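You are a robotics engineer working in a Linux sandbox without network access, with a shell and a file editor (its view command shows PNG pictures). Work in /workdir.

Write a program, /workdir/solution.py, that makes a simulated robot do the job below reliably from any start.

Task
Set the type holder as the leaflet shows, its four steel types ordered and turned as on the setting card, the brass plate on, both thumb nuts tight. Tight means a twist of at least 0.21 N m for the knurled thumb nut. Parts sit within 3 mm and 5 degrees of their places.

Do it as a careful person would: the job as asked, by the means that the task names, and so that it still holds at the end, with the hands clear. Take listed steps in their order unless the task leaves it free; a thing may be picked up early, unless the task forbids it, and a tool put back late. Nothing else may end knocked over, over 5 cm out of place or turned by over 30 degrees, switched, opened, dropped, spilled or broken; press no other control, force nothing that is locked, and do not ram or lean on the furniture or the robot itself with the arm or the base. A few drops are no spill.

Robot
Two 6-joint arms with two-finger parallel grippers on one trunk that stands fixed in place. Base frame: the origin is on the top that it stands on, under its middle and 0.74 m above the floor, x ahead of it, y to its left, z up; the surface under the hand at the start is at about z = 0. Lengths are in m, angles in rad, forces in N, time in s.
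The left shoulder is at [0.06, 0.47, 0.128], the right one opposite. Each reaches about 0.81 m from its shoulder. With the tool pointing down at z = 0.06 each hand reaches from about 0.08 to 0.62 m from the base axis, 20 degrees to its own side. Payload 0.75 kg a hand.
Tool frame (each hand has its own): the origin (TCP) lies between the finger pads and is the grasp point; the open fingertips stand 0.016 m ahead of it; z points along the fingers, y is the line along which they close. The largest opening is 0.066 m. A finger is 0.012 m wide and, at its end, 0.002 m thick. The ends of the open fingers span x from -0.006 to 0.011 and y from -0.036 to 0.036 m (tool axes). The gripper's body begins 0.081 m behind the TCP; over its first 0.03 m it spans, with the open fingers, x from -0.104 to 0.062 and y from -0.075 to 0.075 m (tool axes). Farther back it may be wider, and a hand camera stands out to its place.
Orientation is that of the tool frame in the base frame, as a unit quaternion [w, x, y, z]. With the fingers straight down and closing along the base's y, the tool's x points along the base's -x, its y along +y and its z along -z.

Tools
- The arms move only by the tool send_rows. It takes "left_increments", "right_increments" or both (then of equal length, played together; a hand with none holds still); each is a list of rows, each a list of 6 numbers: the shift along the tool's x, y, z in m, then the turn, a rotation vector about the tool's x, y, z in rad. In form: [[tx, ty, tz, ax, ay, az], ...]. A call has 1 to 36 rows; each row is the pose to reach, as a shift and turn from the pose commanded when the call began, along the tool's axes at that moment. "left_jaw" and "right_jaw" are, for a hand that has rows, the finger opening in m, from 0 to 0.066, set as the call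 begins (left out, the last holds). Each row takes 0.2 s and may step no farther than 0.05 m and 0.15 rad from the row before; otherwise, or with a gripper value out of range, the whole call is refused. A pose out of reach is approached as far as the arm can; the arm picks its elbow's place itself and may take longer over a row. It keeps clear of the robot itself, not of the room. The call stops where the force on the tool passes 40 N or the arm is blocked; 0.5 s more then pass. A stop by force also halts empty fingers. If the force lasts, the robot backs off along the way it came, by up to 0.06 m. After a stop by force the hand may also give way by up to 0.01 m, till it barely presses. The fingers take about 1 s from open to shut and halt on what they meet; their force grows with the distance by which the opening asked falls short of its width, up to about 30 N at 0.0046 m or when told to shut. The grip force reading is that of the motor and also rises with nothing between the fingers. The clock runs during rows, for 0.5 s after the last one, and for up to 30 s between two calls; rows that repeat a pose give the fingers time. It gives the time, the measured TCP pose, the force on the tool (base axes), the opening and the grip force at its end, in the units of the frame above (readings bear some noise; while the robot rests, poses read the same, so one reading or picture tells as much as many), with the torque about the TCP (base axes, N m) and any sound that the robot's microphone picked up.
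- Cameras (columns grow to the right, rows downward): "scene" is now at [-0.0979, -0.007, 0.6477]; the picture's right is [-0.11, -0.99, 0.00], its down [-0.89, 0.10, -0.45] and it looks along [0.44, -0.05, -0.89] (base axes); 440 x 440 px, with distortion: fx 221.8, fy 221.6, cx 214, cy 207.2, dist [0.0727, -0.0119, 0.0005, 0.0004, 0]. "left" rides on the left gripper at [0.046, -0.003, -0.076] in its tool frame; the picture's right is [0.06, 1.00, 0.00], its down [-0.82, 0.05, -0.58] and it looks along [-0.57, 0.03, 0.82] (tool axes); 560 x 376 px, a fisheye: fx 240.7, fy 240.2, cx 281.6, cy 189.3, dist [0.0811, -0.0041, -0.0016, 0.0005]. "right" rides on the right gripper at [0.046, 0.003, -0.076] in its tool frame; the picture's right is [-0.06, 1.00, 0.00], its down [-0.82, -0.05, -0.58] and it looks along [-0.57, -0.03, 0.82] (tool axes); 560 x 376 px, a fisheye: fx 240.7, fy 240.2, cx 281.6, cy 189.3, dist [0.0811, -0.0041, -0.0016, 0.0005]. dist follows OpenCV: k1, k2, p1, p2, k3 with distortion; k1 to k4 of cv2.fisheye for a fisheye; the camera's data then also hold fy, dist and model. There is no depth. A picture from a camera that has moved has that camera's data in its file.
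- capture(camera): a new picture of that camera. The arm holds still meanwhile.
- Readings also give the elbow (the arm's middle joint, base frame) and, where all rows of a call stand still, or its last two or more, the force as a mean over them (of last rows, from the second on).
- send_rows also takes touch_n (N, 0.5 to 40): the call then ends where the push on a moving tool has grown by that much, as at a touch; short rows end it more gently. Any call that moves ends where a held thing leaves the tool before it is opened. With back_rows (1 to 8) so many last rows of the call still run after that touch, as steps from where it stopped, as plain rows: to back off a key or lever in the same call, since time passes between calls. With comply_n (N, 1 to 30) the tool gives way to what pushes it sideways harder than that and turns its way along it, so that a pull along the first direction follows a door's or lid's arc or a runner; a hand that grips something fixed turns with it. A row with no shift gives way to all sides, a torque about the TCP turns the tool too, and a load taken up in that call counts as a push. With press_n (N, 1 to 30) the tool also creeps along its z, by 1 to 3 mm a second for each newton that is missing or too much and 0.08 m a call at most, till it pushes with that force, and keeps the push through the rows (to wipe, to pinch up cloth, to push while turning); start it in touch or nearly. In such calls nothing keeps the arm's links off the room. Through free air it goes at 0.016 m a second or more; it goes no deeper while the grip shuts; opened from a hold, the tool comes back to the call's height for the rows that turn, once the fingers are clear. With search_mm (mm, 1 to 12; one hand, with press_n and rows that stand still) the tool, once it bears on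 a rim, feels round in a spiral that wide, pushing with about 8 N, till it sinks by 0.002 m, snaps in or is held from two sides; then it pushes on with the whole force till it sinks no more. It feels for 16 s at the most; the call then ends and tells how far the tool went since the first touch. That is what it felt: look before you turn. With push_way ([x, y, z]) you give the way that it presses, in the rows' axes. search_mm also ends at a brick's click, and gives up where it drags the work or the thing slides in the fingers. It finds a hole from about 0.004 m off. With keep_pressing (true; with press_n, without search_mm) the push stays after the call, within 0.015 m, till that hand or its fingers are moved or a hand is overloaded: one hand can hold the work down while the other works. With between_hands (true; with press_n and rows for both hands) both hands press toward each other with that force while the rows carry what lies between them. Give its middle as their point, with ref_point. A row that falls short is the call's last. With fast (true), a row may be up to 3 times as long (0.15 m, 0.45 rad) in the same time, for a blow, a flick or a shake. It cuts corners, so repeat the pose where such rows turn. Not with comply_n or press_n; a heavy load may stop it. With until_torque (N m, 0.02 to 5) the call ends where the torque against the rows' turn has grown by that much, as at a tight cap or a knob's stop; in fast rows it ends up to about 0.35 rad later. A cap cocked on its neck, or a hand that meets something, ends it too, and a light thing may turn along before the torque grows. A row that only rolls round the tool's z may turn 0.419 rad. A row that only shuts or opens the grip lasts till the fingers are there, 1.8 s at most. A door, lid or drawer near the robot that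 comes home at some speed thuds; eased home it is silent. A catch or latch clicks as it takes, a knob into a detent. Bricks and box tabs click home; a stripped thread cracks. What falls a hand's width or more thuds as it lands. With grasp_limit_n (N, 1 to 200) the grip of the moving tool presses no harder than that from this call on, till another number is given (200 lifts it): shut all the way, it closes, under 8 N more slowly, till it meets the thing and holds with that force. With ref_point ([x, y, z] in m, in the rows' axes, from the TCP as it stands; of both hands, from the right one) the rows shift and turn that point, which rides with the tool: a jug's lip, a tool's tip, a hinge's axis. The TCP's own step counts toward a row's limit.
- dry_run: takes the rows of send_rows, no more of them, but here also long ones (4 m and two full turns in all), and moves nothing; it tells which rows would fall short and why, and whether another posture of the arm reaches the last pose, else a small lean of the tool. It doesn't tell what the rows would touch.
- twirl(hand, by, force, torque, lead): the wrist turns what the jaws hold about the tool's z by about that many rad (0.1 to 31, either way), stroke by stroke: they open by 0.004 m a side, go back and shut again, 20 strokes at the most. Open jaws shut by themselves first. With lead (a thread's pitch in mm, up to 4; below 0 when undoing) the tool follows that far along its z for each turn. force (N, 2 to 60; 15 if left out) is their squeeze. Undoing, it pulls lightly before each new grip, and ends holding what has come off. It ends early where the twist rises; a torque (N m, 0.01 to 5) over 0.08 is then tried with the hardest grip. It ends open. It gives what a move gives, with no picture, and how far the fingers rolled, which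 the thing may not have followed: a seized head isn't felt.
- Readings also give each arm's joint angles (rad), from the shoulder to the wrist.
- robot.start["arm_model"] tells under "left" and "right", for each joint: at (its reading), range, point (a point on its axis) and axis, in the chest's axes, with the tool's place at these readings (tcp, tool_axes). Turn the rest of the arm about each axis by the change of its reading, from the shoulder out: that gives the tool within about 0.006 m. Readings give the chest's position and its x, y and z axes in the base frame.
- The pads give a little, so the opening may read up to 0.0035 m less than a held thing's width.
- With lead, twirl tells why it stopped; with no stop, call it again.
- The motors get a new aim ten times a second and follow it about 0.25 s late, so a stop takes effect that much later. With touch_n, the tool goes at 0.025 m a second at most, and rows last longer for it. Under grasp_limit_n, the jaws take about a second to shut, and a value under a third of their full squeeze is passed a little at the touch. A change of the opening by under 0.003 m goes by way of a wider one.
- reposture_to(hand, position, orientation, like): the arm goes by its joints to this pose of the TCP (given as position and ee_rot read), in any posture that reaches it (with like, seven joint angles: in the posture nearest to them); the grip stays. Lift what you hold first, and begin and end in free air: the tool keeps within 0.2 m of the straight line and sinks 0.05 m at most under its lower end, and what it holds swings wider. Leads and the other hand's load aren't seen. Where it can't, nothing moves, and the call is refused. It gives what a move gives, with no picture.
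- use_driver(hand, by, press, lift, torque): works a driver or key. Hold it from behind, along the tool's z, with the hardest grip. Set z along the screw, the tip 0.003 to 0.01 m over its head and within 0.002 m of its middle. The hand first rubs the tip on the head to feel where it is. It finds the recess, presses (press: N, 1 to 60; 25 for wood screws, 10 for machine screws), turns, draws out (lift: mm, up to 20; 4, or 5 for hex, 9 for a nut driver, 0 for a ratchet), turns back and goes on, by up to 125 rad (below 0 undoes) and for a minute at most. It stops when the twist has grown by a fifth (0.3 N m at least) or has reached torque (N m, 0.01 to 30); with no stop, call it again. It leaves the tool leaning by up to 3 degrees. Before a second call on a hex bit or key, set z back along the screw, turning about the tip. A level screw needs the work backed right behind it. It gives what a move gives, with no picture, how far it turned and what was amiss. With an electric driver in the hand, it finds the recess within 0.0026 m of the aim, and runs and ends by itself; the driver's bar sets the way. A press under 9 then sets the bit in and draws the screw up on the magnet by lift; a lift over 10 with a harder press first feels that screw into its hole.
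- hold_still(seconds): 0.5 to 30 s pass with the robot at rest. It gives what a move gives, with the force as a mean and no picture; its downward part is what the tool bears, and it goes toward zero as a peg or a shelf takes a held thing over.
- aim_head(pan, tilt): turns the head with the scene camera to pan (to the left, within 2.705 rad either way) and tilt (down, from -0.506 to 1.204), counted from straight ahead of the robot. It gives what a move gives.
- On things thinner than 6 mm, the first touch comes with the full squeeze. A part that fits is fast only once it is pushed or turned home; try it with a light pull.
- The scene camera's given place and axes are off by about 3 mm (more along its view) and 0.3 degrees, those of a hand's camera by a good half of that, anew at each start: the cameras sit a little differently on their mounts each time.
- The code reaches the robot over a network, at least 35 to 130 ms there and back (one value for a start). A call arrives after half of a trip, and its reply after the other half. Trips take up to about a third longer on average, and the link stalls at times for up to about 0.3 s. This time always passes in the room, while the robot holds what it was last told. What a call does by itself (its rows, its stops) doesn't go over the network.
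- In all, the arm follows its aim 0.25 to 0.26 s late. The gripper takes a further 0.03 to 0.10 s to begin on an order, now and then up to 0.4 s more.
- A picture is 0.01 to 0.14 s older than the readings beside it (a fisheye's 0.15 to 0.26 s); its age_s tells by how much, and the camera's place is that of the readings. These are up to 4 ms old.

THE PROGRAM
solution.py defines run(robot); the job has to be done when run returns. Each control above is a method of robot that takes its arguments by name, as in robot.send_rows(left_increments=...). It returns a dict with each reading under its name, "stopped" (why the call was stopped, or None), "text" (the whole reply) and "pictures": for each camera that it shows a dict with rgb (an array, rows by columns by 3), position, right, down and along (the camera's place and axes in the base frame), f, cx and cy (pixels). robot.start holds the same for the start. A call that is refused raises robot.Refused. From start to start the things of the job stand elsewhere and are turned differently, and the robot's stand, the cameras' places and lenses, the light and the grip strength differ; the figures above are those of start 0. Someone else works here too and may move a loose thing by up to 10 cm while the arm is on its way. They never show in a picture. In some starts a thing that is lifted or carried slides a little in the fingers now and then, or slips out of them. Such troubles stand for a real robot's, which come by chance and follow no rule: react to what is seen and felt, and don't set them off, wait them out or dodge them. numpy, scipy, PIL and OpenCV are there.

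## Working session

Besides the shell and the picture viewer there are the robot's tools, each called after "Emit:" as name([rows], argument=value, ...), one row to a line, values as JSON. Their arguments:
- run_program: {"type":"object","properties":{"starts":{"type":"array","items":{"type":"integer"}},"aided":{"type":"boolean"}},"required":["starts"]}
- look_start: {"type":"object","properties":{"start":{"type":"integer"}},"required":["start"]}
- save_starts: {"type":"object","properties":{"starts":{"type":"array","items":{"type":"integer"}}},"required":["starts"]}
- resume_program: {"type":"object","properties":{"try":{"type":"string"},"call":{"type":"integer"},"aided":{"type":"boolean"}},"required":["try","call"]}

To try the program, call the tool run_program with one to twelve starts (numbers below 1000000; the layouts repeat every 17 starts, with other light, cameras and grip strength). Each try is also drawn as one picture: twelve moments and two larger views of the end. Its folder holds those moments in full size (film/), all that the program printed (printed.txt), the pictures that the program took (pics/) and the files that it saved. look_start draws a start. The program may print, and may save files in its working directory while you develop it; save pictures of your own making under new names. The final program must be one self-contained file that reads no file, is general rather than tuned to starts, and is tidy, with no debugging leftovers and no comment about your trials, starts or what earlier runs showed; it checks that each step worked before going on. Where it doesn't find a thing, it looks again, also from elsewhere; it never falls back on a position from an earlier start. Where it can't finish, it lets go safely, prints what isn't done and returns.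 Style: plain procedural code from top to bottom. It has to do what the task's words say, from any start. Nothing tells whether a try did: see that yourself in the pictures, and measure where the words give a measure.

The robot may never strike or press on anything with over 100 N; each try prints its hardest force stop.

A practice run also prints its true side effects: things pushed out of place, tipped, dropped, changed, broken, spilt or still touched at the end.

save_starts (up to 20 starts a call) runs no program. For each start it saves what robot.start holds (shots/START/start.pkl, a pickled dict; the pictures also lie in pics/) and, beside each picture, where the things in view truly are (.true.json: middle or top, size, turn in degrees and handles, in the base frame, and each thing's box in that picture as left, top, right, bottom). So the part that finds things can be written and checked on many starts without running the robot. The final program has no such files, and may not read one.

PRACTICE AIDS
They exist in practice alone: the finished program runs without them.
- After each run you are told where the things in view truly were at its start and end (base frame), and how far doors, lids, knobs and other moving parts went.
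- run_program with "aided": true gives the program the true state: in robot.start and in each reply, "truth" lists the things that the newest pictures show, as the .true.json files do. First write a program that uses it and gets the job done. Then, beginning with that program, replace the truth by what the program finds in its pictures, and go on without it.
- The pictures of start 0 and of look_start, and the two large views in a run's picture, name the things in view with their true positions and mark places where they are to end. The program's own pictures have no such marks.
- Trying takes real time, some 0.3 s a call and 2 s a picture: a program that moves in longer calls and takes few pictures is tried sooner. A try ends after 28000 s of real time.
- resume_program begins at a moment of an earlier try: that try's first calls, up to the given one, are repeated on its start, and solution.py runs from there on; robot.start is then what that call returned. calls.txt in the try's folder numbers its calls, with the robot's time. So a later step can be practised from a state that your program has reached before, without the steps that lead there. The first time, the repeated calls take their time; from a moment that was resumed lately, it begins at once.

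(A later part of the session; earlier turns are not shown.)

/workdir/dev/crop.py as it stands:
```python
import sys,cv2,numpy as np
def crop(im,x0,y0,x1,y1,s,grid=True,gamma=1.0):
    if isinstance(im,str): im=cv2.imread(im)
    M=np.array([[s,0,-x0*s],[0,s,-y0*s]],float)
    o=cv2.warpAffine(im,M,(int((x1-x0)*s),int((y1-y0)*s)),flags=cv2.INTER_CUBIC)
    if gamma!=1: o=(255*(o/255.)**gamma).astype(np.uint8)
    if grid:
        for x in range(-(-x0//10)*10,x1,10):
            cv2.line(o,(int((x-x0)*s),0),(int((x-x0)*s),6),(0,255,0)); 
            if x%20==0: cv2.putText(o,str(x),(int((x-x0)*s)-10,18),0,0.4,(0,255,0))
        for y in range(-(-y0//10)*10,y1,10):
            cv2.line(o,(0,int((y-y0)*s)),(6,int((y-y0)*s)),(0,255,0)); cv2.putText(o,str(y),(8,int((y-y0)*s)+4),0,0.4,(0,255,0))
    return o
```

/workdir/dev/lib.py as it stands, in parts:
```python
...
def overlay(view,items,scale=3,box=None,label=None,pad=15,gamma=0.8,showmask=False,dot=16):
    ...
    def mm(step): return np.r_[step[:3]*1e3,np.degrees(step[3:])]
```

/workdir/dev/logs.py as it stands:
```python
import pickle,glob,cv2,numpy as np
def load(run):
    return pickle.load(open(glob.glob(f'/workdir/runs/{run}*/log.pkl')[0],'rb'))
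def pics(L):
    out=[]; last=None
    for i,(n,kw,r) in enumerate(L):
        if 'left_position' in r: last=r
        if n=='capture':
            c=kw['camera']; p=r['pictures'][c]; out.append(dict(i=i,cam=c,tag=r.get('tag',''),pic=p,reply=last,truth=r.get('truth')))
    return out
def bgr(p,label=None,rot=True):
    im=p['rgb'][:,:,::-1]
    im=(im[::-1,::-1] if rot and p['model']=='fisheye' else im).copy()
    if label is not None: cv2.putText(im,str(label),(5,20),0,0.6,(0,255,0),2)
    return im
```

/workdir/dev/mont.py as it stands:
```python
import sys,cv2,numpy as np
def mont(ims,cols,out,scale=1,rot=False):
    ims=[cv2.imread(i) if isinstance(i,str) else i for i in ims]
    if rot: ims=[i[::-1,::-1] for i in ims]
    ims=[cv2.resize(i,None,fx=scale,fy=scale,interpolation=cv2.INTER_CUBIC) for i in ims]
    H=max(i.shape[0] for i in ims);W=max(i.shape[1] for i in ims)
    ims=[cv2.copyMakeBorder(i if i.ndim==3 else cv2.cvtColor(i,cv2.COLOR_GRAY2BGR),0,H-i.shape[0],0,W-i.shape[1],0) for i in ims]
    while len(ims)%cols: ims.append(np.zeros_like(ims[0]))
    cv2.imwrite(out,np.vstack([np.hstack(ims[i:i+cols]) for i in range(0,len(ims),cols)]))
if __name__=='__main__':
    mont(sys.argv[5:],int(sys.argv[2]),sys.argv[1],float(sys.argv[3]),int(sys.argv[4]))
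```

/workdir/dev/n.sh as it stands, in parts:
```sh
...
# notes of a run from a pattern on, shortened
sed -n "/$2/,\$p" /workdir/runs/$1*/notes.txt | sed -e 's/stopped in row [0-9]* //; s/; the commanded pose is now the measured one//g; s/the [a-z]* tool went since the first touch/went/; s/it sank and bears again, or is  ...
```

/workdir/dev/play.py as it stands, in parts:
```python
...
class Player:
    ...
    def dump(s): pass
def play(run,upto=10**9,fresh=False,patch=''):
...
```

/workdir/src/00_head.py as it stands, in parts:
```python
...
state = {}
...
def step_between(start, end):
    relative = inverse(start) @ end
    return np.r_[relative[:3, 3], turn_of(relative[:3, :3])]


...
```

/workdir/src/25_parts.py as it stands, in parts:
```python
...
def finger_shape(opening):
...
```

View /workdir/runs/017_start5/film.png

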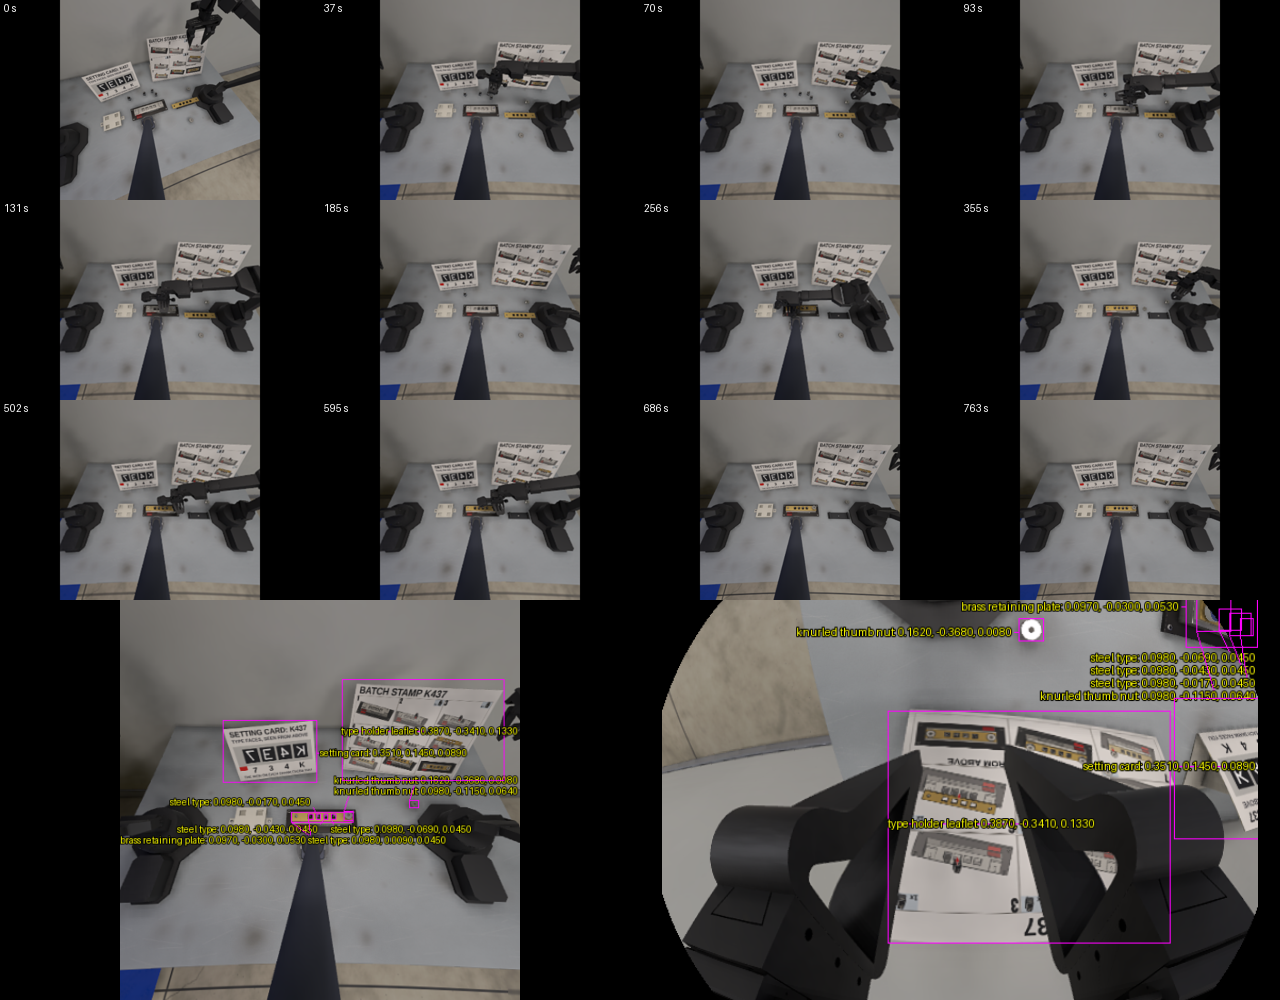

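```bash
cd /workdir; for s in 0 3 8; do echo == $s; grep -v 'dry run' runs/017_start$s/notes.txt > /tmp/x; grep -E 'TROUBLE|settled|lowered|press|seen after|seated|tightened|take|rolls|shut' /tmp/x | sed -e 's/stopped in row [0-9]* //; s/; the commanded pose is now the measured one//g; s/the [a-z]* tool went since the first touch/went/; s/it sank and bears again, or is held from two sides/SANK/; s/  */ /g; s/\[ /[/g' | cut -c1-150; done
```

```text
== 0
#45 take K right direct 0.35 lean 0.00 [134.5 -32.5 0. ] [249. -68.4 24. ]
#54 shut K right [-0.9 0.2 0.9 0.1 -0.2 0. ] 17.20 30.10
#67 settled [0.9 2.2 21.3 0.6 -0.2 -0.3]
#68 lowered [-0.2 -0.3 11.3 0.3 -0. 0.1] [-2.6, -0.4, 1.7]
#70 seen after [1.1 -0.4 2.6 0.1 -0.5 0.1]
#73 seated K [-0.1 -0. -0.9 0. -0.1 -0.2] 0.78
#73 take 4 left direct 0.42 lean 0.00 [128.1 263.6 0. ] [248.9 -42.4 24. ]
#87 shut 4 left [-1.9 2.5 2.3 -0.9 -0.2 0.3] 17.30 30.10
#101 settled [-2.1 1.1 18.4 0.3 0.5 0.1]
#102 lowered [0.6 -0.2 11.2 0.4 -0. 0.1] [-1.6, 2.1, -0.3]
#104 seen after [0.8 -1.8 3.6 -4. -0.1 0.1]
#107 seated 4 [0.1 -0.1 0.3 -0. 0.1 -0.4] 0.64
#107 take 3 right direct 0.49 lean 0.00 [142.5 89.9 0. ] [248.7 -16.4 24. ]
#122 shut 3 right [0.4 0.5 -1.2 -0.1 -0. 0.1] 17.30 29.80
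#136 settled [-0.3 0.5 18.5 0.1 -0. 0. ]
#137 lowered [0.2 -0.4 14.5 0.2 0.1 -0.2] [-0.8, -0.3, 4.2]
#138 press 6 {'search_mm': 4} (right hand): SANK ['went: [0.0004, -0.0002, -0.0144]'] [-0.2, -1.4, 1.3]
#139 seen after [0.9 1.5 3.1 4.9 -0. -0.4]
#142 seated 3 [-0.1 0.1 1.7 -0. 0.1 -0.1] 0.60
#142 take 7 right direct 0.53 lean 0.15 [177.2 6.1 0. ] [248.6 9.6 24. ]
#152 shut 7 right [-0.2 0.7 0.7 0. -0. 0.1] 17.10 30.00
#165 settled [0.4 0.2 21.6 0.2 -0.2 -0. ]
#166 lowered [-0.2 -1.2 10.3 -0.1 -0.2 0.3] [0.7, 2.9, 1.6]
#168 seen after [-0. -0.2 5.4 1.4 0.1 0. ]
#171 seated 7 [-0.1 0. 0.5 -0. 0. 0.1] 0.64
#171 take plate right direct 0.22 lean 0.00 [212.8 -289.8 14. ] [248.8 -29.4 50. ]
#182 shut plate right [0.1 -0.8 -0.7 0.3 0. 0. ] 31.60 30.00
#194 settled [0.2 0.2 23.8 0.1 -0.1 -0.1]
#195 lowered [0.5 -0.5 18.8 0.1 0.2 0. ] [0.1, -1.0, 6.7]
#196 press 6 {'search_mm': 4} (right hand): SANK ['went: [-0.0001, -0.0004, -0.0185]'] [0.1, -1.5, -0.8]
#197 seen after [0.5 -1.4 0.6 0.5 0.2 -0. ]
#200 seated plate [-0. 0. 0.2 0.5 0. -0. ] 0.71
#200 take nut right direct 0.00 lean 0.00 [337.4 -53.4 0. ] [249.3 -115.4 62. ]
#213 shut nut right [0.2 0.2 0.6 0.1 0.1 0. ] 27.00 29.90
#225 settled [-0. 0.6 11.3 0.2 -0. 0.1]
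#226 lowered [0.7 0.3 3. 0.1 -0.2 -0.5] [-0.2, -0.1, 2.0]
#228 seen after [0.7 1.3 -1.2 0.9 -0.5 0. ]
#231 seated nut [-0.6 -0.2 2. 0.1 -0.2 0. ] 0.60
#237 rolls -2.67 2.73
#300 seated nut [0.6 0.3 1. -0.1 0.2 0. ] 0.73
#300 tightened True 38.61
#300 take nut right direct 0.18 lean 0.00 [306.6 -285.3 0. ] [248.4 56.6 62. ]
#312 shut nut right [1.1 1.3 1. -0. 0.3 0.1] 26.20 29.80
#326 settled [-1.4 -0.9 7. -0.3 0.3 -0.2]
#327 lowered [-0.3 -0.3 3.8 -0.2 0.1 -0.1] [0.8, 1.1, 0.6]
#329 seen after [0.4 -0.5 -1.7 -0.1 -0.2 -0.1]
#332 seated nut [0.2 -0.4 -0.4 0.1 0.1 0. ] 0.57
#339 rolls -2.67 2.73
#407 seated nut [-0.3 -0.7 -0.9 0.2 -0. -0. ] 0.49
#407 tightened True 38.71
== 3
#41 take K left direct 0.37 lean 0.00 [341.8 421.7 0. ] [199.1 30.1 24. ]
#52 shut K left [-0.5 0.1 1.4 -0.1 0.1 -0.4] 17.10 30.10
#66 settled [0.9 -1.7 21. -0.2 0. 0.3]
#67 lowered [2.6 -3.6 17.7 -0.7 -0.6 -0.1] [-0.3, -1.3, 12.4]
#68 press 6 {'search_mm': 4} (left hand): SANK ['went: [-0.0036, 0.0047, -0.0145]'] [0.4, -0.6, 1.8]
#69 seen after [-1.5 -0.4 1.8 -2.6 1.8 -0.3]
#72 seated K [-0.1 -0.2 -0.5 0.1 -0.2 -0.1] 0.82
#72 take 4 right direct 0.28 lean 0.00 [130.4 6.5 0. ] [199.2 56.1 24. ]
#86 shut 4 right [-0.1 0.2 0.7 0. 0.2 0.1] 17.00 29.60
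#99 settled [-0.5 -0.4 20.1 -0.1 0.1 -0. ]
#100 lowered [1.8 0.5 11.4 0.3 -0.2 -0.1] [1.1, 4.3, 1.2]
#102 seen after [2.6 0.4 4.9 0.3 -0.5 0.3]
#105 seated 4 [-0.5 0.1 1.6 -0.1 0. -0.2] 0.70
#105 take 3 left direct 0.60 lean 0.00 [344.7 313.1 0. ] [199.3 82.1 24. ]
#117 shut 3 left [0. -0.4 0.4 0. -0. -0.7] 17.40 30.40
#132 settled [0.2 -0.7 20. -0.1 0. -0.2]
#133 lowered [1.3 -2.6 15.3 -0.3 -0.1 0. ] [-1.4, -0.4, 11.9]
#134 press 6 {'search_mm': 4} (left hand): SANK ['went: [-0.0013, 0.0039, -0.0154]'] [-0.6, 2.0, 0.6]
#135 seen after [0.3 1.6 -1.1 1.3 0. 0.7]
#138 seated 3 [0.2 0.2 1.5 -0.2 -0. -0.1] 0.66
#138 take 7 left direct 0.50 lean 0.15 [302.1 223.6 0. ] [199.3 108.1 24. ]
#149 shut 7 left [0.2 0.3 0. -0.3 0.1 -0.2] 17.00 29.80
#163 settled [0.6 0.3 18.3 0.1 -0.1 0. ]
#164 lowered [0.4 0.5 14.3 0.3 0. 0. ] [-1.4, 4.0, 14.0]
#165 press 6 {'search_mm': 4} (left hand): SANK ['went: [-0.0006, 0.0005, -0.0142]'] [-0.6, 0.6, 1.1]
#166 seen after [0. 0.6 0.7 -0.6 -0.2 0.1]
#169 seated 7 [-0.2 0.1 0.9 -0.1 0. 0.2] 0.63
#169 take plate right direct 0.30 lean 0.00 [163.1 -192.7 14. ] [199.2 69.1 50. ]
#183 shut plate right [0.6 1.3 0.4 -0.1 0.1 0.1] 32.10 30.00
#197 settled [0.4 -0.3 23. 0. -0.1 -0.2]
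#198 lowered [1.5 0.4 11.3 -0.2 0. -0.1] [-0.3, 0.6, -0.5]
#200 seen after [1.5 0.4 0.2 0.2 -0.2 0.1]
#203 seated plate [-0.6 0.2 0.2 0.3 -0. 0.2] 0.73
#203 take nut left relay 0.48 lean 0.30 [372.3 124.1 0. ] [300. 30. 0.]
#218 shut nut left [0.3 1. -1. -0.4 0.2 -0.1] 26.20 29.60
#227 press 2 {} None [] [1.0, -2.1, 1.2]
#229 take nut right direct 0.01 lean 0.00 [301.1 28.2 0. ] [199. -16.9 62. ]
#241 shut nut right [-0.7 -0.8 0.8 -0.1 -0.1 0.3] 26.30 29.40
#255 settled [-0.3 1.3 9.9 0.1 0.2 0.3]
#256 lowered [2. 1.4 5.7 0.1 -0.3 -0.2] [-1.4, -1.0, 8.5]
#257 press 6 {'search_mm': 4} (right hand): SANK ['went: [0.0026, -0.0012, -0.0081]'] [0.8, 2.4, 1.4]
#258 seen after [3. -1.4 -2.9 0.7 -1.2 -0.6]
#261 seated nut [-0.4 -0.1 2.2 0. -0.1 0. ] 0.71
#266 rolls -2.60 2.65
#341 seated nut [-0. 0.3 -0.1 -0.1 0. -0. ] 0.61
#341 tightened True 43.83
#341 take nut right relay 0.02 lean 0.00 [84.3 -227.5 0. ] [300. 0. 0.]
#353 shut nut right [1.1 -0.1 0.8 -0. 0.2 -0.8] 26.40 30.00
#362 press 2 {} None [] [0.3, 2.0, 5.2]
#364 take nut left direct 0.00 lean 0.00 [297.8 1.5 0. ] [199.4 155.1 62. ]
#378 shut nut left [0.1 0.7 2. 0.1 -0. -0.1] 26.70 30.50
#392 settled [-1.1 0.8 10.3 0.2 0.3 0.3]
#393 lowered [1.2 0.1 1.8 0.3 0.1 -0.3] [-0.7, 0.5, 2.4]
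#395 seen after [1.1 0.2 -1.6 -0.1 0.4 0.5]
#398 seated nut [0. 0.3 2.8 -0.1 -0. 0. ] 0.65
#404 rolls -2.73 2.67
#479 seated nut [-0.1 0.2 -0.2 -0. -0. 0. ] 0.63
#479 tightened True 39.30
== 8
#43 take K left direct 0.49 lean 0.00 [167.7 268.1 0. ] [94.4 -16. 24. ]
#54 shut K left [-0.5 -0.5 0.2 0.3 -0.1 0.8] 17.20 29.90
#66 settled [-0.1 -0.2 20.1 -0.1 0.1 -0.1]
#67 lowered [-0.5 0. 10.6 0.1 0.1 -0.1] [-0.3, -0.5, 1.8]
#69 seen after [-1.4 -0.5 1.7 0. 2.2 -0.1]
#72 seated K [-0.3 -0.4 0.1 0.3 -0.2 0.5] 0.69
#72 take 4 left direct 0.31 lean 0.00 [211.1 203.8 0. ] [94.4 10. 24. ]
#83 shut 4 left [-0.4 0.6 0.2 -0. -0. -0.2] 17.30 30.30
#95 settled [-0.1 0.1 19.4 0.1 -0. -0. ]
#96 lowered [-0.5 -1.4 12.4 -0.8 -0. 0.1] [0.3, -2.6, 2.1]
#98 seen after [-0.6 -2.8 3.8 -3.9 -0.4 -0.1]
#101 seated 4 [-0.3 -0.2 1.1 0.1 0.1 0.2] 0.61
#101 take 3 right direct 0.38 lean 0.00 [206.4 -43.3 0. ] [94.4 36. 24. ]
#116 shut 3 right [-0.6 -2.2 1.2 0.4 -0. -0.1] 17.30 30.00
#130 settled [-0.5 -0.8 21.1 -0.3 0.1 -0.2]
#131 lowered [-0.2 1.1 11.6 0.4 0.1 0.2] [0.0, 2.3, 1.4]
#133 seen after [-0.2 2.3 4.6 5. -0.3 0.1]
#136 seated 3 [-0. 0. 1.8 -0. 0.1 0.1] 0.61
#136 take fallen left relay 0.63 lean 0.00 [133.7 346.5 -0. ] [180. -30. 0.]
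#151 shut fallen left [-3.9 -4.3 -29.7 2. -1.3 0. ] 0.10 22.90
#151 TROUBLE the fingers did not close on the fallen
#161 take fallen left relay 0.60 lean 0.32 [134.1 348. -0. ] [180. -30. 0.]
#173 shut fallen left [-0.3 -0.7 -3.5 0.3 0.1 -0.1] 17.10 30.20
#182 press 2 {} None [] [-1.2, 2.7, 3.6]
#184 take fallen left direct 0.18 lean 0.92 [180.1 -29.4 0. ] [210. 69. 20.]
#195 shut fallen left [-0.2 0.8 -0.4 0.1 0.2 -0. ] 17.20 30.90
#204 press 2 {} None [] [-0.6, 0.2, 4.8]
#211 take 7 left direct 0.54 lean 0.15 [211.4 59.5 0. ] [94.5 62. 24. ]
#221 shut 7 left [0.2 1.3 -0. -0.3 0.1 0.2] 17.70 29.50
#235 settled [0.3 0.9 17.1 0.1 0.1 -0.3]
#236 lowered [-0.1 -0.7 10.3 -0.1 0.1 0. ] [-0.2, -2.0, 2.0]
#238 seen after [0.1 -1.4 1.9 -2.7 0. 0.2]
#241 seated 7 [0.1 0. 0.8 -0. -0. -0. ] 0.68
#241 take plate right direct 0.20 lean 0.00 [59.5 -234.5 14. ] [94.4 23. 50. ]
#253 shut plate right [1. 0.3 -0.6 0.2 -0.1 -0.3] 31.90 30.20
#266 settled [0.1 -1.5 23.7 -0.3 -0.1 0.3]
#267 lowered [0.1 0.5 14.7 -0.1 -0.1 0.2] [-0.5, 0.5, -0.6]
#269 seen after [-0.3 0.9 0.2 0.3 -0.4 0.1]
#272 seated plate [0.1 -0.4 -0. 0.2 0. 0.2] 0.68
#272 take nut right direct 0.00 lean 0.00 [239.3 -155. 0. ] [94.3 -63. 62. ]
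#284 shut nut right [0.3 -0.4 -0.6 0.1 -0.2 0.2] 26.20 30.00
#297 settled [-0.7 0.3 11.6 0.1 0.5 -0.2]
#298 lowered [1.1 1.7 3.1 0.3 -0.3 -0.4] [-0.5, 2.3, 2.5]
#300 seen after [0.9 2.9 -0.3 1.6 -1. 0.5]
#303 seated nut [0. -0. 1.3 0. -0. 0. ] 0.57
#309 rolls -0.12 0.78
#560 seated nut [0.4 0.3 0.2 -0.2 0.1 0. ] 0.73
#560 tightened True 38.73
#560 take nut left direct 0.00 lean 0.00 [177.3 148.5 0. ] [94.6 109. 62. ]
#572 shut nut left [0.8 -0.7 0.4 0.1 0. -0.2] 26.30 29.80
#585 settled [-0.4 -0.3 12.7 -0.3 -0. -0. ]
#586 lowered [0.6 -1.4 2.4 -0.3 -0. -0.5] [0.1, -0.5, 1.8]
#588 seen after [0.8 -2.6 -1.1 0.2 0.2 -0.1]
#591 seated nut [0.5 -0. -0. 0. 0.1 0. ] 0.55
#595 rolls -2.75 0.10
#710 seated nut [0.1 0. -1.2 -0. 0.1 -0. ] 0.56
#710 tightened True 41.41
```

```bash
cd /workdir; cat dev/play.py; cat dev/lib.py | head -80; cat runs/017_start5/printed.txt | tail -30
```

```text
"""Replays a try's log through that try's own solution.py (or the present sources), keeping every sighting."""
import sys,os,glob,pickle,io
sys.path.insert(0,'/workdir/dev')
_lib=open('/workdir/dev/lib.py').read()
class End(BaseException): pass
class Player:
    class Refused(Exception): pass
    def __init__(s,log,upto): s.L=log; s.start=log[0][2]; s.i=0; s.upto=upto; s.log=[log[0]]; s.f=io.StringIO()
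    def __getattr__(s,n):
        def g(**kw):
            if s.i>=s.upto or s.i+1>=len(s.L): raise End('end')
            if s.L[s.i+1][0]!=n: raise End('mismatch at %d: %s vs %s'%(s.i+1,n,s.L[s.i+1][0]))
            s.i+=1; s.log.append(s.L[s.i])
            if s.L[s.i][2] is None: raise s.Refused()
            return s.L[s.i][2]
        return g
    def dump(s): pass
def play(run,upto=10**9,fresh=False,patch=''):
    d=glob.glob(f'/workdir/runs/{run}*')[0]; G=globals()
    exec(_lib.replace("if f<os.environ.get('UPTO','9')","if False"). replace("cv2.setNumThreads(1)","import cv2,numpy as np; cv2.setNumThreads(1)"),G)
    exec(compile(open('/workdir/solution.py' if fresh else d+'/solution.py').read(),'solution','exec'),G)
    exec(patch,G)
    G['L']=L=pickle.load(open(d+'/log.pkl','rb')); P=G['P']=Player(L,upto); G['Rec']=lambda r:r; G['S']=S=[]
    f0=G['fit']
    def fit(view,form,pose,expected,doubt,*a,**k):
        r=f0(view,form,pose,expected,doubt,*a,**k)
        name=[n for n,s in SHAPES.items() if s is form]
        S.append(dict(i=P.i,view={k:v for k,v in view.items() if k in('rgb','mask','camera','model','dist','f','fy','cx','cy','hand')},form=form,name=name[0] if name else '?',start=pose,expected=expected,pose=r[0],score=r[1])); return r
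    G['fit']=fit
    try: G['run'](P)
    except End as e: print(e)
def show(calls,out='/workdir/v/a.png',cols=4,scale=3,box=60,best=True,names=None,**kw):
    ims=[]
    for i in calls:
        ss=[s for s in S if s['i']==i and (names is None or s['name'] in names)]
        if best: ss=[max([s for s in ss if s['name']==n],key=lambda s:s['score']) for n in dict.fromkeys(s['name'] for s in ss)]
        ims+=[overlay(s['view'],[(s['form'],s['pose'])],scale,box,'%d %s %.2f'%(i,s['name'],s['score']),**kw) for s in ss]
    mont(ims,cols,out)
import sys,os,json,time; sys.path.insert(0,'/workdir/dev')
for f in sorted(os.listdir('/workdir/src')):
    if f<os.environ.get('UPTO','9'): exec(compile(open('/workdir/src/'+f).read(),f,'exec'))
from logs import *
from mont import mont
from crop import crop
cv2.setNumThreads(1)
np.set_printoptions(precision=4,suppress=True,linewidth=180)
def overlay(view,items,scale=3,box=None,label=None,pad=15,gamma=0.8,showmask=False,dot=16):
    im=view['rgb'][:,:,::-1].copy()
    if showmask: im[view['mask']==0]=im[view['mask']==0]//2+np.array([60,0,0],np.uint8)
    outs=[outline(view,m,p) for m,p in items]
    outs=[[a[view['mask'][nearest(view,o[1])]>0] for a in o] for o in outs]
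    if box is None:
        allp=np.vstack([o[1] for o in outs]+[np.zeros((0,2))])
        if not len(allp): allp=np.array([[280,188.]])
        box=(int(allp[:,0].min()-pad),int(allp[:,1].min()-pad),int(allp[:,0].max()+pad),int(allp[:,1].max()+pad))
    elif isinstance(box,str): box=(0,0,im.shape[1],im.shape[0])
    elif np.isscalar(box):
        c=outs[0][1].mean(0) if len(outs[0][1]) else np.array([280,188]); c=c.astype(int); box=(c[0]-box,c[1]-box,c[0]+box,c[1]+box)
    o=crop(im,*box,scale,grid=False,gamma=gamma)
    for e,px,n in outs:
        for ee,q in zip(e,px):
            c={0:(0,255,255),1:(0,255,0),-1:(255,120,0)}[int(ee[12])]
            if dot: cv2.circle(o,(int((q[0]-box[0])*scale*16),int((q[1]-box[1])*scale*16)),dot,c,-1,cv2.LINE_AA,4)
    if view['model']=='fisheye': o=o[::-1,::-1].copy()
    if label is not None: cv2.putText(o,str(label),(3,14),0,0.5,(0,0,255),2)
    return o
def truth_of(s):
    T={}
    for c in ('scene','left','right'):
        for t in json.load(open(f'/workdir/shots/{s%17}/pics/000_{c}.true.json'))['things']: T.setdefault((t['name'],tuple(t['centre'])),t)
    T=list(T.values()); g=lambda n:[t for t in T if n in t['name']]
    P=lambda t,z=0:upright(*t['centre'][:2],z,np.radians(t['yaw']+90))
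    p=g('plate')[0]['centre']
    return dict(types=[P(t) for t in g('steel')],lying=[t['centre'][2]<.015 for t in g('steel')],nuts=[P(t) for t in g('nut')],plate=P(g('plate')[0],.014),card=P(g('card')[0]),leaflet=P(g('leaflet')[0]),
                holder=upright(round((p[0]+.037)*20)/20,round((p[1]+.26+.03)*20)/20-.03,0,0))
def param_fit(make,d,items,free,reaches,sig=0.003):
    # items: [view, pose, expected, doubt]
    d=dict(d); d0=dict(d)
    for reach in reaches:
        m=make(d); E=m['edges']; m2=dict(m,edges=np.c_[E,np.arange(len(E))])
        ms=[make(dict(d,**{k:d[k]+1e-7}))['edges'] for k in free]; D=np.array([(e[:,:3]-E[:,:3])/1e-7 if len(e)==len(E) else 0*E[:,:3] for e in ms]); n=len(free); blocks=[]
        for v,pose,exp,doubt in items:
            e,px,nr=outline(v,m2,pose); k=v['mask'][nearest(v,px)]>0; e,px,nr=e[k],px[k],nr[k]
            o,pw=match(v,e,px,nr,reach)
            push=np.array([((project(v,e[:,:3]+1e-5*a,pose)-px)*nr).sum(1) for a in np.eye(3)]).T/1e-5
            Pi=np.linalg.inv(doubt)
            blocks.append((-o,np.c_[push,np.cross(e[:,:3],push)],(D[:,e[:,15].astype(int)]*push).sum(2).T,pw*e[:,14],Pi@step_between(exp,pose),Pi,e[:,14].sum()))
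        sd=np.zeros(n); sp=np.zeros((len(items),6))
        for sc in (.6,.4,.3,.3):
            A=np.eye(n)/sig**2; bb=np.array([d[k]-d0[k] for k in free])/sig**2; st=[]
            for i,(r,jp,jd,w,pull,Pi,_) in enumerate(blocks):
                w=w/(1+((r+jp@sp[i]+jd@sd)/(sc*reach))**2)**2
                Hp=(jp.T*w)@jp+Pi; Hx=(jp.T*w)@jd; gp=(jp.T*w)@r+pull; Hi=np.linalg.inv(Hp)
                A+=(jd.T*w)@jd-Hx.T@Hi@Hx; bb+=(jd.T*w)@r-Hx.T@Hi@gp; st.append((Hi,Hx,gp))
            sd=-np.linalg.solve(A,bb); sp=np.array([-Hi@(gp+Hx@sd) for Hi,Hx,gp in st])
        for k,s in zip(free,sd): d[k]+=s
        for it,s in zip(items,sp): it[1]=nudged(it[1],s)
    print('score',round(np.mean([(w*np.exp(-(r+jp@s+jd@sd)**2)).sum()/t for (r,jp,jd,w,_,_,t),s in zip(blocks,sp)]),3),{k:round(float(v)*1000,2) for k,v in d.items() if k in free})
    return d
def spread(*s): return np.diag(np.array(s,float)**2)
if 'note' not in globals():
    note=lambda *a:print(*a) if os.environ.get('NOTE') else 0
    def mm(step): return np.r_[step[:3]*1e3,np.degrees(step[3:])]
Trouble: the nut does not sit in its place.
Trouble: the fingers did not close on the nut.
Trouble: the open fingers met something.
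Trouble: the fingers did not close on the nut.
Trouble: the right arm has no free way.
Trouble: the right arm has no free way.
Trouble: the right arm has no free way.
Trouble: the right arm has no free way.
Trouble: the right arm has no free way.
Trouble: the right arm has no free way.
Trouble: the fingers did not close on the nut.
Not done: putting the left nut on, tightening the left nut.
```

```bash
cd /workdir; cat > /tmp/a.py <<'E'
exec(open('/workdir/dev/play.py').read())
play('017_start5',325)
ims=[]
for i in (221,227,230,277,283,288,294,297,299):
    ss=[s for s in S if s['i']==i]
    hs=[s for s in ss if s['name']=='?']; ns=[s for s in ss if s['name']=='nut']
    h=max([s for s in hs if len(s['form']['edges'])>400],key=lambda s:s['score'])
    v=dict(h['view']); v['mask']=np.ones_like(v['mask'])
    im=overlay(v,[(h['form'],h['pose'])],2,(130,0,430,300),i,dot=14)
    ims.append(im)
mont(ims,3,'/workdir/v/a.png')
E
time python3 /tmp/a.py
```

```text
Trouble: the nut does not sit in its place.
Trouble: the fingers did not close on the nut.
Trouble: the open fingers met something.
end
real	0m49.413s
user	0m48.188s
sys	0m1.220s
```

View /workdir/v/a.png

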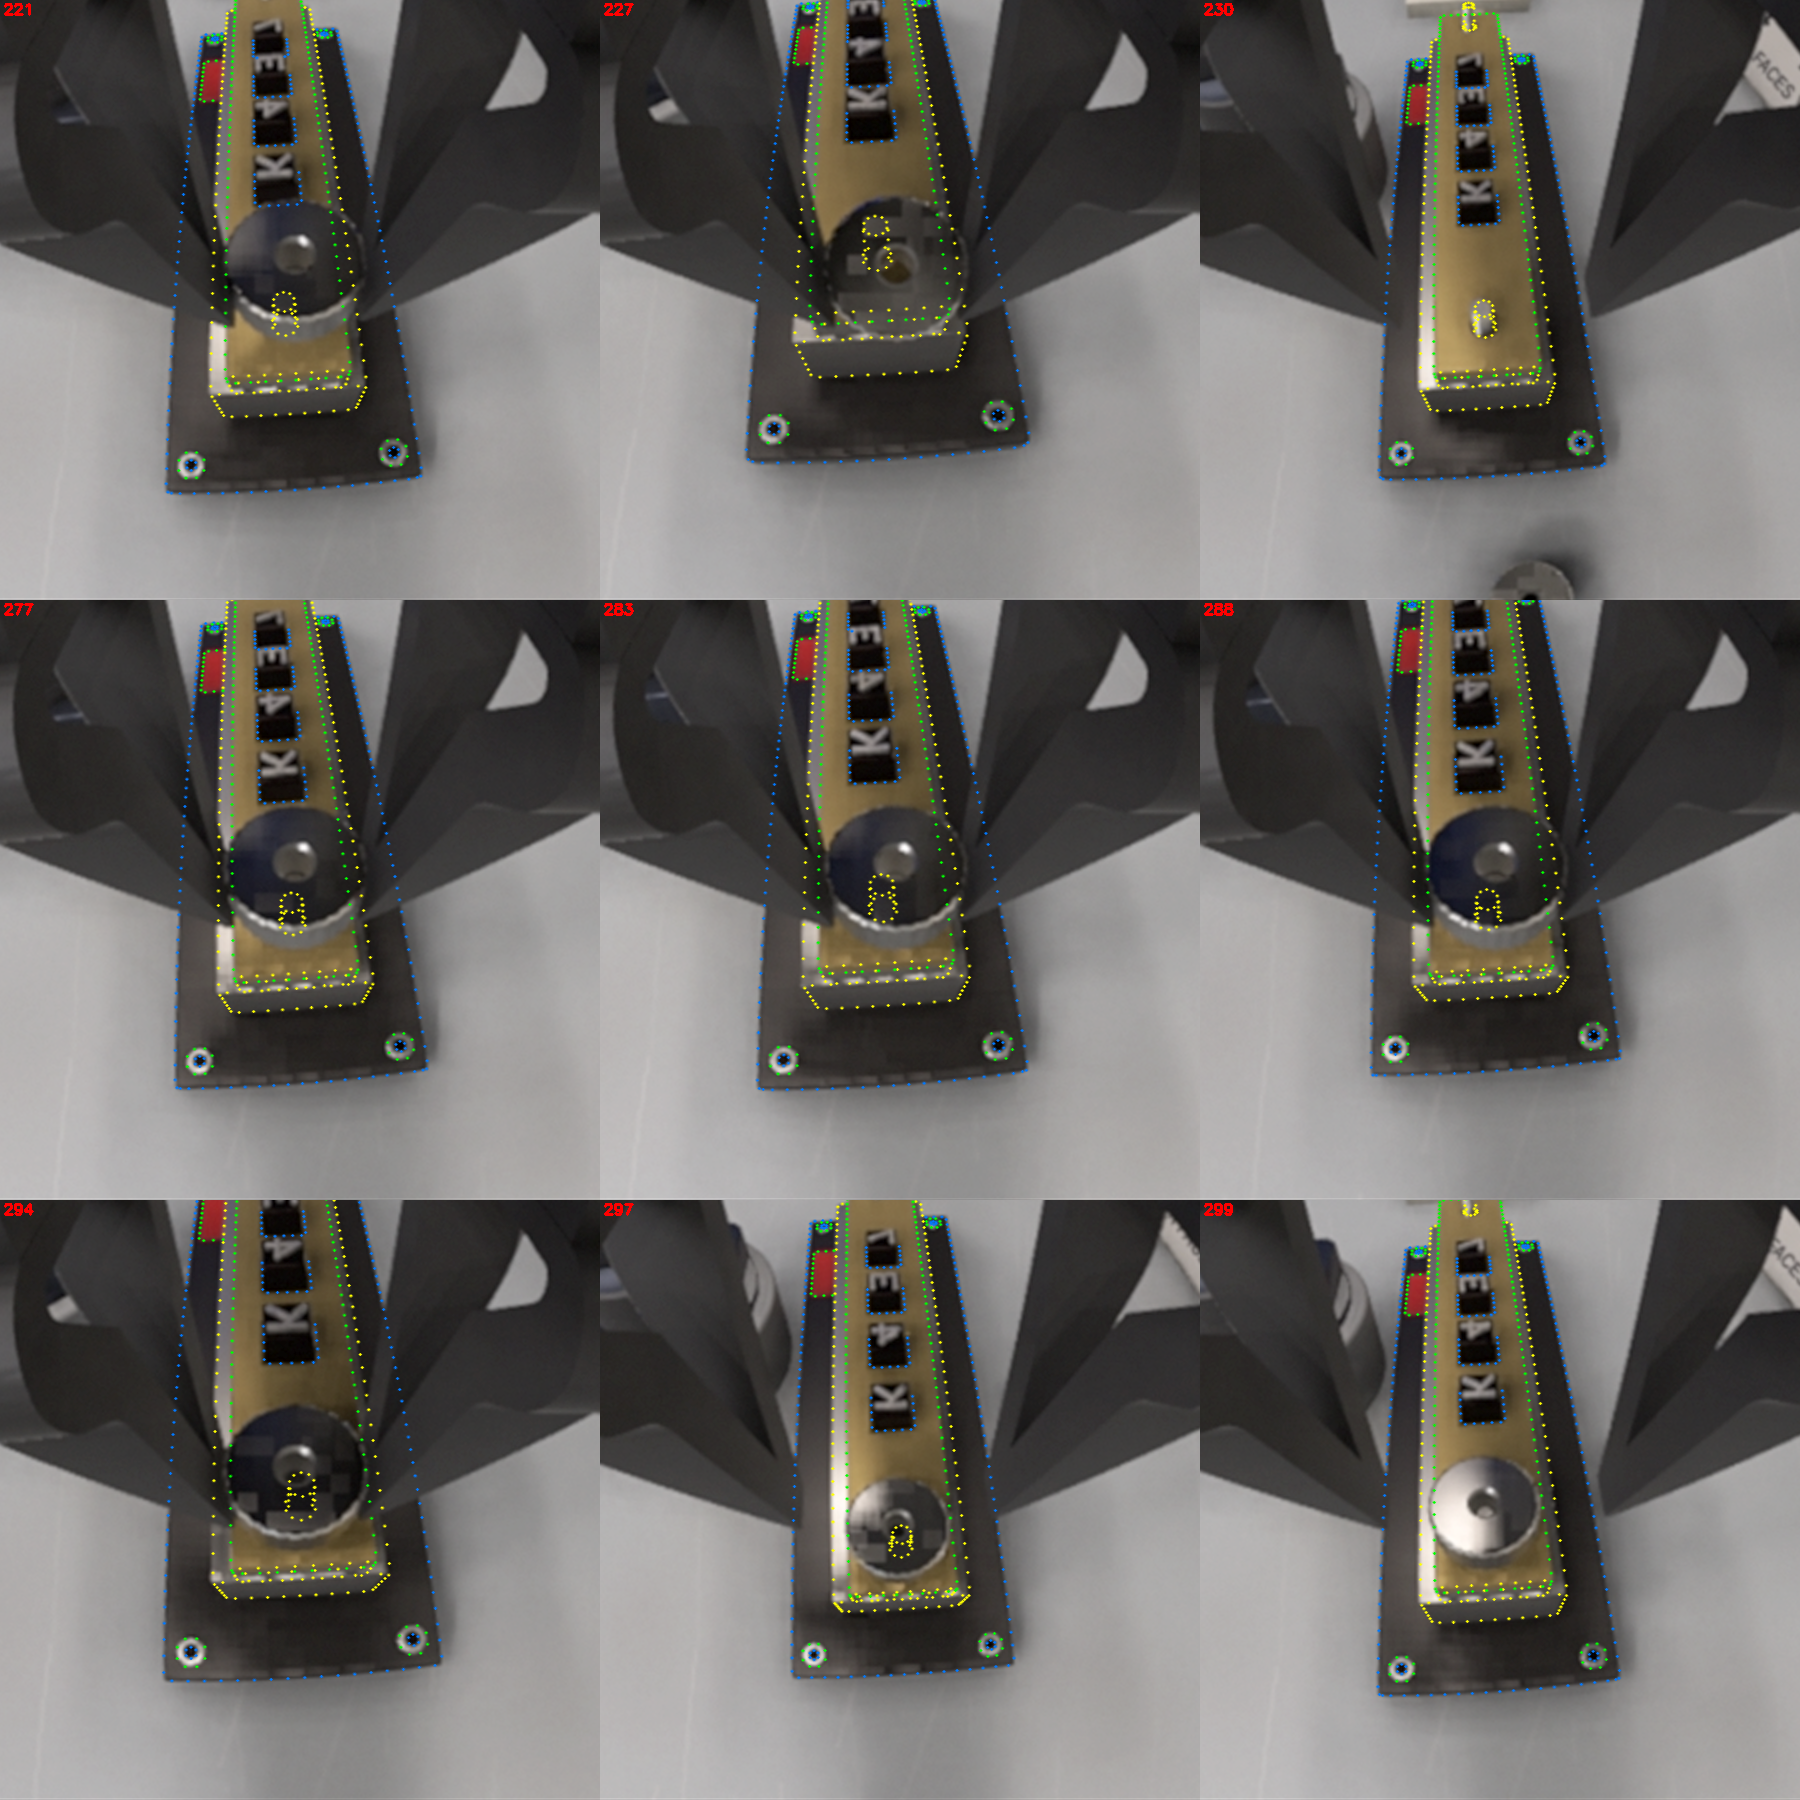

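```bash
cd /workdir; grep -h mount runs/017_start*/notes.txt; grep -E 'settled|lowered|press|seen after|seated|take|in hand|shut' runs/017_start5/notes.txt | head -64 | sed -e 's/stopped in row [0-9]* //; s/; the commanded pose is now the measured one//g; s/the [a-z]* tool went since the first touch/went/; s/it sank and bears again, or is held from two sides/SANK/; s/  */ /g; s/\[ /[/g' | cut -c1-150; cat > /tmp/a.py <<'E'
exec(open('/workdir/dev/play.py').read())
play('017_start5',325)
pickle.dump((S,state['right']['mount'],state['right']['given_mount']),open('/tmp/S5.pkl','wb'))
ims=[]
for i in (212,221,268,277,283,294):
    ns=[s for s in S if s['i']==i and s['name']=='nut']
    h=max(ns,key=lambda s:s['score'])
    v=dict(h['view']); 
    print(i,mm(step_between(np.eye(4),h['pose'])))
    im=overlay(v,[(h['form'],h['pose'])]+[(finger_shape(L[i-1][2]['right_grip_width']),np.eye(4))]*0,4,(210,50,350,190),i,dot=20)
    ims.append(im)
mont(ims,3,'/workdir/v/a.png')
print(state['right']['mount'],state['right']['given_mount'])
E
time python3 /tmp/a.py
```

```text
#0 mount left [ 0.5 -0.9 -0. ] 0.88
#0 mount right [ 2.6  0.5 -2.4] 0.95
#10 mount right [ 2.7  0.5 -2.5] 0.93
#15 mount left [ 0.5 -0.9 -0. ] 0.96
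#283 stroke -2.42 -0.25 [-1.2 -0.6  0.9] [-1.4, -0.8, 0.4] stopped in row 4 (right hand): the torque grew by the amount asked; th
#291 stroke -1.96 -0.30 [-1.1 -0.4  0.9] [-1.0, -0.4, -0.3] stopped in row 4 (right hand): the torque grew by the amount asked; th
#387 stroke -2.26 -0.23 [ 2.6 -1.6 -0.5] [-2.0, -3.7, -1.0] stopped in row 6 (right hand): the torque grew by the amount asked; th
#399 stroke -1.84 -0.32 [ 5.3 -3.1 -0.7] [-1.9, -5.1, 0.2] stopped in row 3 (right hand): the torque grew by the amount asked; th
#0 mount left [ 3.3 -0.3 -1.1] 0.90
#0 mount right [-0.9 -0.1  2.3] 0.88
#10 mount right [-1.1 -0.1  2.7] 0.84
#15 mount left [ 3.  -0.3 -0.5] 0.98
#327 stroke -1.09 -0.27 [0.6 0.2 0.3] [-0.2, 3.5, 2.9] stopped in row 20 (right hand): the torque grew by the amount asked; t
#454 stroke -2.15 -0.21 [1.5 1.9 0.4] [1.2, -1.0, 1.1] stopped in row 9 (left hand): the torque grew by the amount asked; the
#474 stroke -1.17 -0.02 [-5.9  1.4  0.2] [0.6, -1.5, 0.2] stopped in row 5 (left hand): the torque grew by the amount asked; the
#0 mount left [-1.2 -0.4 -1.4] 0.91
#0 mount right [-3.   0.5  2.8] 0.93
#10 mount right [-2.8  0.5  2.2] 0.90
#15 mount left [-1.2 -0.4 -1.6] 0.87
#398 stroke 2.44 -0.08 [-4.6  3.5  0.8] [-0.3, 0.2, 1.1] stopped in row 17 (right hand): the torque grew by the amount asked; t
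#0 mount left [ 1.4  2.3 -0.4] 0.90
#0 mount right [ 0.4 -0.2 -0.3] 0.93
#8 mount right [ 0.7 -0.2 -1. ] 0.84
#13 mount left [1.2 2.4 0.4] 0.93
#533 stroke 0.58 -0.25 [-1.7  1.1  0. ] [-0.3, 0.5, 2.0] stopped in row 10 (right hand): the torque grew by the amount asked; t
#549 stroke -0.09 -0.15 [-0.4 -0.1 -0. ] [-0.4, -0.8, 2.9] stopped in row 2 (right hand): the torque grew by the amount asked; th
#692 stroke -1.78 -0.29 [-0.2 -0.8  1.2] [1.5, -0.2, 1.0] stopped in row 13 (left hand): the torque grew by the amount asked; th
#702 stroke -1.28 -0.29 [-0.2 -0.8  1.5] [0.2, -0.4, 0.0] stopped in row 4 (left hand): the torque grew by the amount asked; the
#45 take K right direct 0.47 lean 0.00 [228.6 -24.1 0. ] [101.8 -61.6 24. ]
#54 shut K right [-0.4 -0.4 -0.5 -0.3 0.2 0. ] 17.10 33.10
#56 in hand [1.8 0. 1.2 -0.1 -0.3 -0.1] 0.69 width 17.10
#62 in hand [-0.2 -0.3 -0.5 -0.3 1.1 0.1] 0.60 width 17.10
#66 in hand [0.1 -0.1 0.2 -0.2 -0.4 -0. ] 0.61 width 17.10
#69 settled [0. 0.8 20.6 0.2 0.1 0. ]
#70 lowered [-0.3 0.2 12.1 0.1 -0.4 0.5] [-0.5, -0.3, 0.8]
#72 in hand [-0.5 0.1 -0.1 0.1 0.9 -0.1] 0.50 width 17.10
#72 seen after [-0.7 0.4 0.5 0.3 1. 0. ]
#75 seated K [-0. 0. -0.3 -0.1 -0.1 -0.2] 0.71
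#75 take 4 right direct 0.36 lean 0.00 [195.5 -104.2 0. ] [101.6 -35.6 24. ]
#86 shut 4 right [0.2 1.2 0. -0. 0.2 0.3] 17.30 33.40
#88 in hand [-0.1 -0. 0.8 0.6 -0. -0. ] 0.72 width 17.30
#93 in hand [0.2 0. -1.1 -1. -0.3 0. ] 0.67 width 17.30
#96 in hand [0.3 -0.1 0.1 -0. -0.4 0.1] 0.67 width 17.30
#99 settled [-0.5 0.6 19.9 0.1 0.1 0.3]
#100 lowered [-1.3 2.3 11.7 0.3 0.2 0.3] [0.1, 2.2, 0.7]
#102 in hand [0.1 -0.1 -0.9 -1.3 -0.1 0.1] 0.53 width 17.30
#102 seen after [-0.8 2.4 0.2 -0.2 -0.1 0.3]
#105 seated 4 [-0.3 0.3 1.2 -0.2 -0.1 0.1] 0.69
#105 take 3 right direct 0.46 lean 0.15 [233. -86.2 0. ] [101.5 -9.6 24. ]
#116 shut 3 right [-0.2 -0.5 -0.1 -0. -0.3 0.1] 17.10 33.70
#118 in hand [0.3 0.2 -0.9 0.6 -0.5 0. ] 0.63 width 17.10
#123 in hand [-0.3 -0.3 -2.5 -0.6 0.3 -0.1] 0.62 width 17.10
#126 in hand [0.3 0.5 1.1 1.5 -0.3 0. ] 0.62 width 17.10
#129 settled [-0.1 -0.4 19.1 -0.4 0.2 -0.3]
#130 lowered [-1.2 1.8 10.9 0.4 -0.1 0.4] [-0.2, 1.4, 0.2]
#132 in hand [-0. 1. 0.5 1.7 0. -0. ] 0.61 width 17.10
#132 seen after [-1.3 2.9 1.8 1.9 0.1 0.3]
#135 seated 3 [-0.1 0.1 -0.3 -0.1 0.1 0.2] 0.68
#135 take 7 left direct 0.32 lean 0.00 [220.7 95.6 -0. ] [101.4 16.4 24. ]
#147 shut 7 left [0.5 0.4 1. -0.3 -0. -0.2] 16.90 33.10
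#149 in hand [-0. -1.7 0.6 -0.2 0.2 0. ] 0.73 width 16.90
#154 in hand [0.1 0.7 -1.6 1.4 -0.2 -0. ] 0.56 width 16.90
#157 in hand [-0.2 -0.4 -1. 0.4 0.1 0. ] 0.65 width 16.90
#160 settled [0.1 0.1 18.5 0.1 -0. 0.2]
#161 lowered [0.3 -0.6 9.7 -0.2 -0. 0.2] [-0.1, -0.3, 0.8]
#163 in hand [0.1 -0.4 -0.6 -0.1 -0.1 -0. ] 0.48 width 16.90
#163 seen after [0.7 -1.2 -0. -0.5 -0.3 0.1]
#166 seated 7 [0. 0.2 0. -0. -0. -0.1] 0.57
#166 take plate right direct 0.20 lean 0.00 [67.3 -282.4 14. ] [101.6 -22.6 50. ]
#178 shut plate right [-0.2 -0.2 -1. -0.2 -0.4 0.2] 31.80 33.00
#180 in hand [-0.1 2.4 -0.5 17. 0. -0. ] 0.57 width 31.80
#185 in hand [0.1 0.2 -0.7 12.1 0. -0.1] 0.53 width 31.80
#189 in hand [0. 1.2 0.2 0.5 0. -0. ] 0.54 width 31.80
#192 settled [-0.1 0.5 23.2 0.1 -0.1 0. ]
#193 lowered [-0.8 -0.1 15.3 -0.2 0.5 -0. ] [-0.4, 1.0, 0.8]
#195 in hand [-0.1 0.7 -0.1 0.5 0. -0.1] 0.57 width 31.80
#195 seen after [-0.9 0.8 -0.1 0.2 -0.3 0. ]
#198 seated plate [0.8 -0.2 0.4 0.1 0. 0.1] 0.68
#198 take nut right direct 0.00 lean 0.00 [-67.1 -260.3 -0. ] [102. -108.6 62. ]
#210 shut nut right [0.3 0.1 1.1 0.1 0.6 -0.5] 26.10 33.10
#212 in hand [-0.5 0.9 0.7 -0.6 -0.4 0. ] 0.59 width 26.10
#217 in hand [-0.2 0. -0.1 -0.1 0. 0. ] 0.48 width 26.10
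#221 in hand [-0.1 -0. -0.4 -0.4 -0.1 0. ] 0.49 width 26.10
#224 settled [1.1 -1.5 10.3 -0.3 -0.1 -0.1]
#225 lowered [-0.1 -0.3 5.5 0. 0. -0.1] [0.2, -2.2, 12.5]
#226 press 6 {'search_mm': 4} (right hand): SANK ['went: [0.0011, -0.0083, -0.0097]'] [-0.2, -1.4, 0.6]
#227 in hand [1.1 -1.9 3.9 7.6 4.4 0. ] 0.49 width 26.10
#227 seen after [6.7 -8.4 0. 7.9 4.4 0.1]
#230 seated nut [-0. 0.1 4.1 -0. -0. -0. ] 0.22
#230 take nut right direct 0.00 lean 0.00 [171.4 -356.9 -0. ] [102. -108.6 62. ]
#243 shut nut right [0.9 0.3 -16.4 -0.2 0.3 -0. ] 0.00 16.60
#257 take nut right direct 0.02 lean 0.00 [112.9 -192.6 0. ] [102. -108.6 62. ]
Trouble: the nut does not sit in its place.
Trouble: the fingers did not close on the nut.
Trouble: the open fingers met something.
end
212 [ -1.5   0.   19.  155.9 -90.   -0.1]
221 [ -1.6   0.3  19.4 155.5 -89.8  -0.7]
268 [  -1.4   -0.1   20.1 -125.9  125.9   -2.9]
277 [  -1.5    0.1   21.2 -126.5  126.5   -1.8]
283 [  -0.6    0.2   19.6 -124.6  124.6   -5.8]
294 [  -0.6    0.2   19.5 -124.4  124.4   -6.3]
[[-0.1 -0.8 -0.6  0. ]
 [ 1.  -0.1 -0.   0. ]
 [-0.  -0.6  0.8 -0.1]
 [ 0.   0.   0.   1. ]] [[-0.1 -0.8 -0.6  0. ]
 [ 1.  -0.1 -0.   0. ]
 [-0.  -0.6  0.8 -0.1]
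 [ 0.   0.   0.   1. ]]
real	0m46.770s
user	0m45.811s
sys	0m1.128s
```

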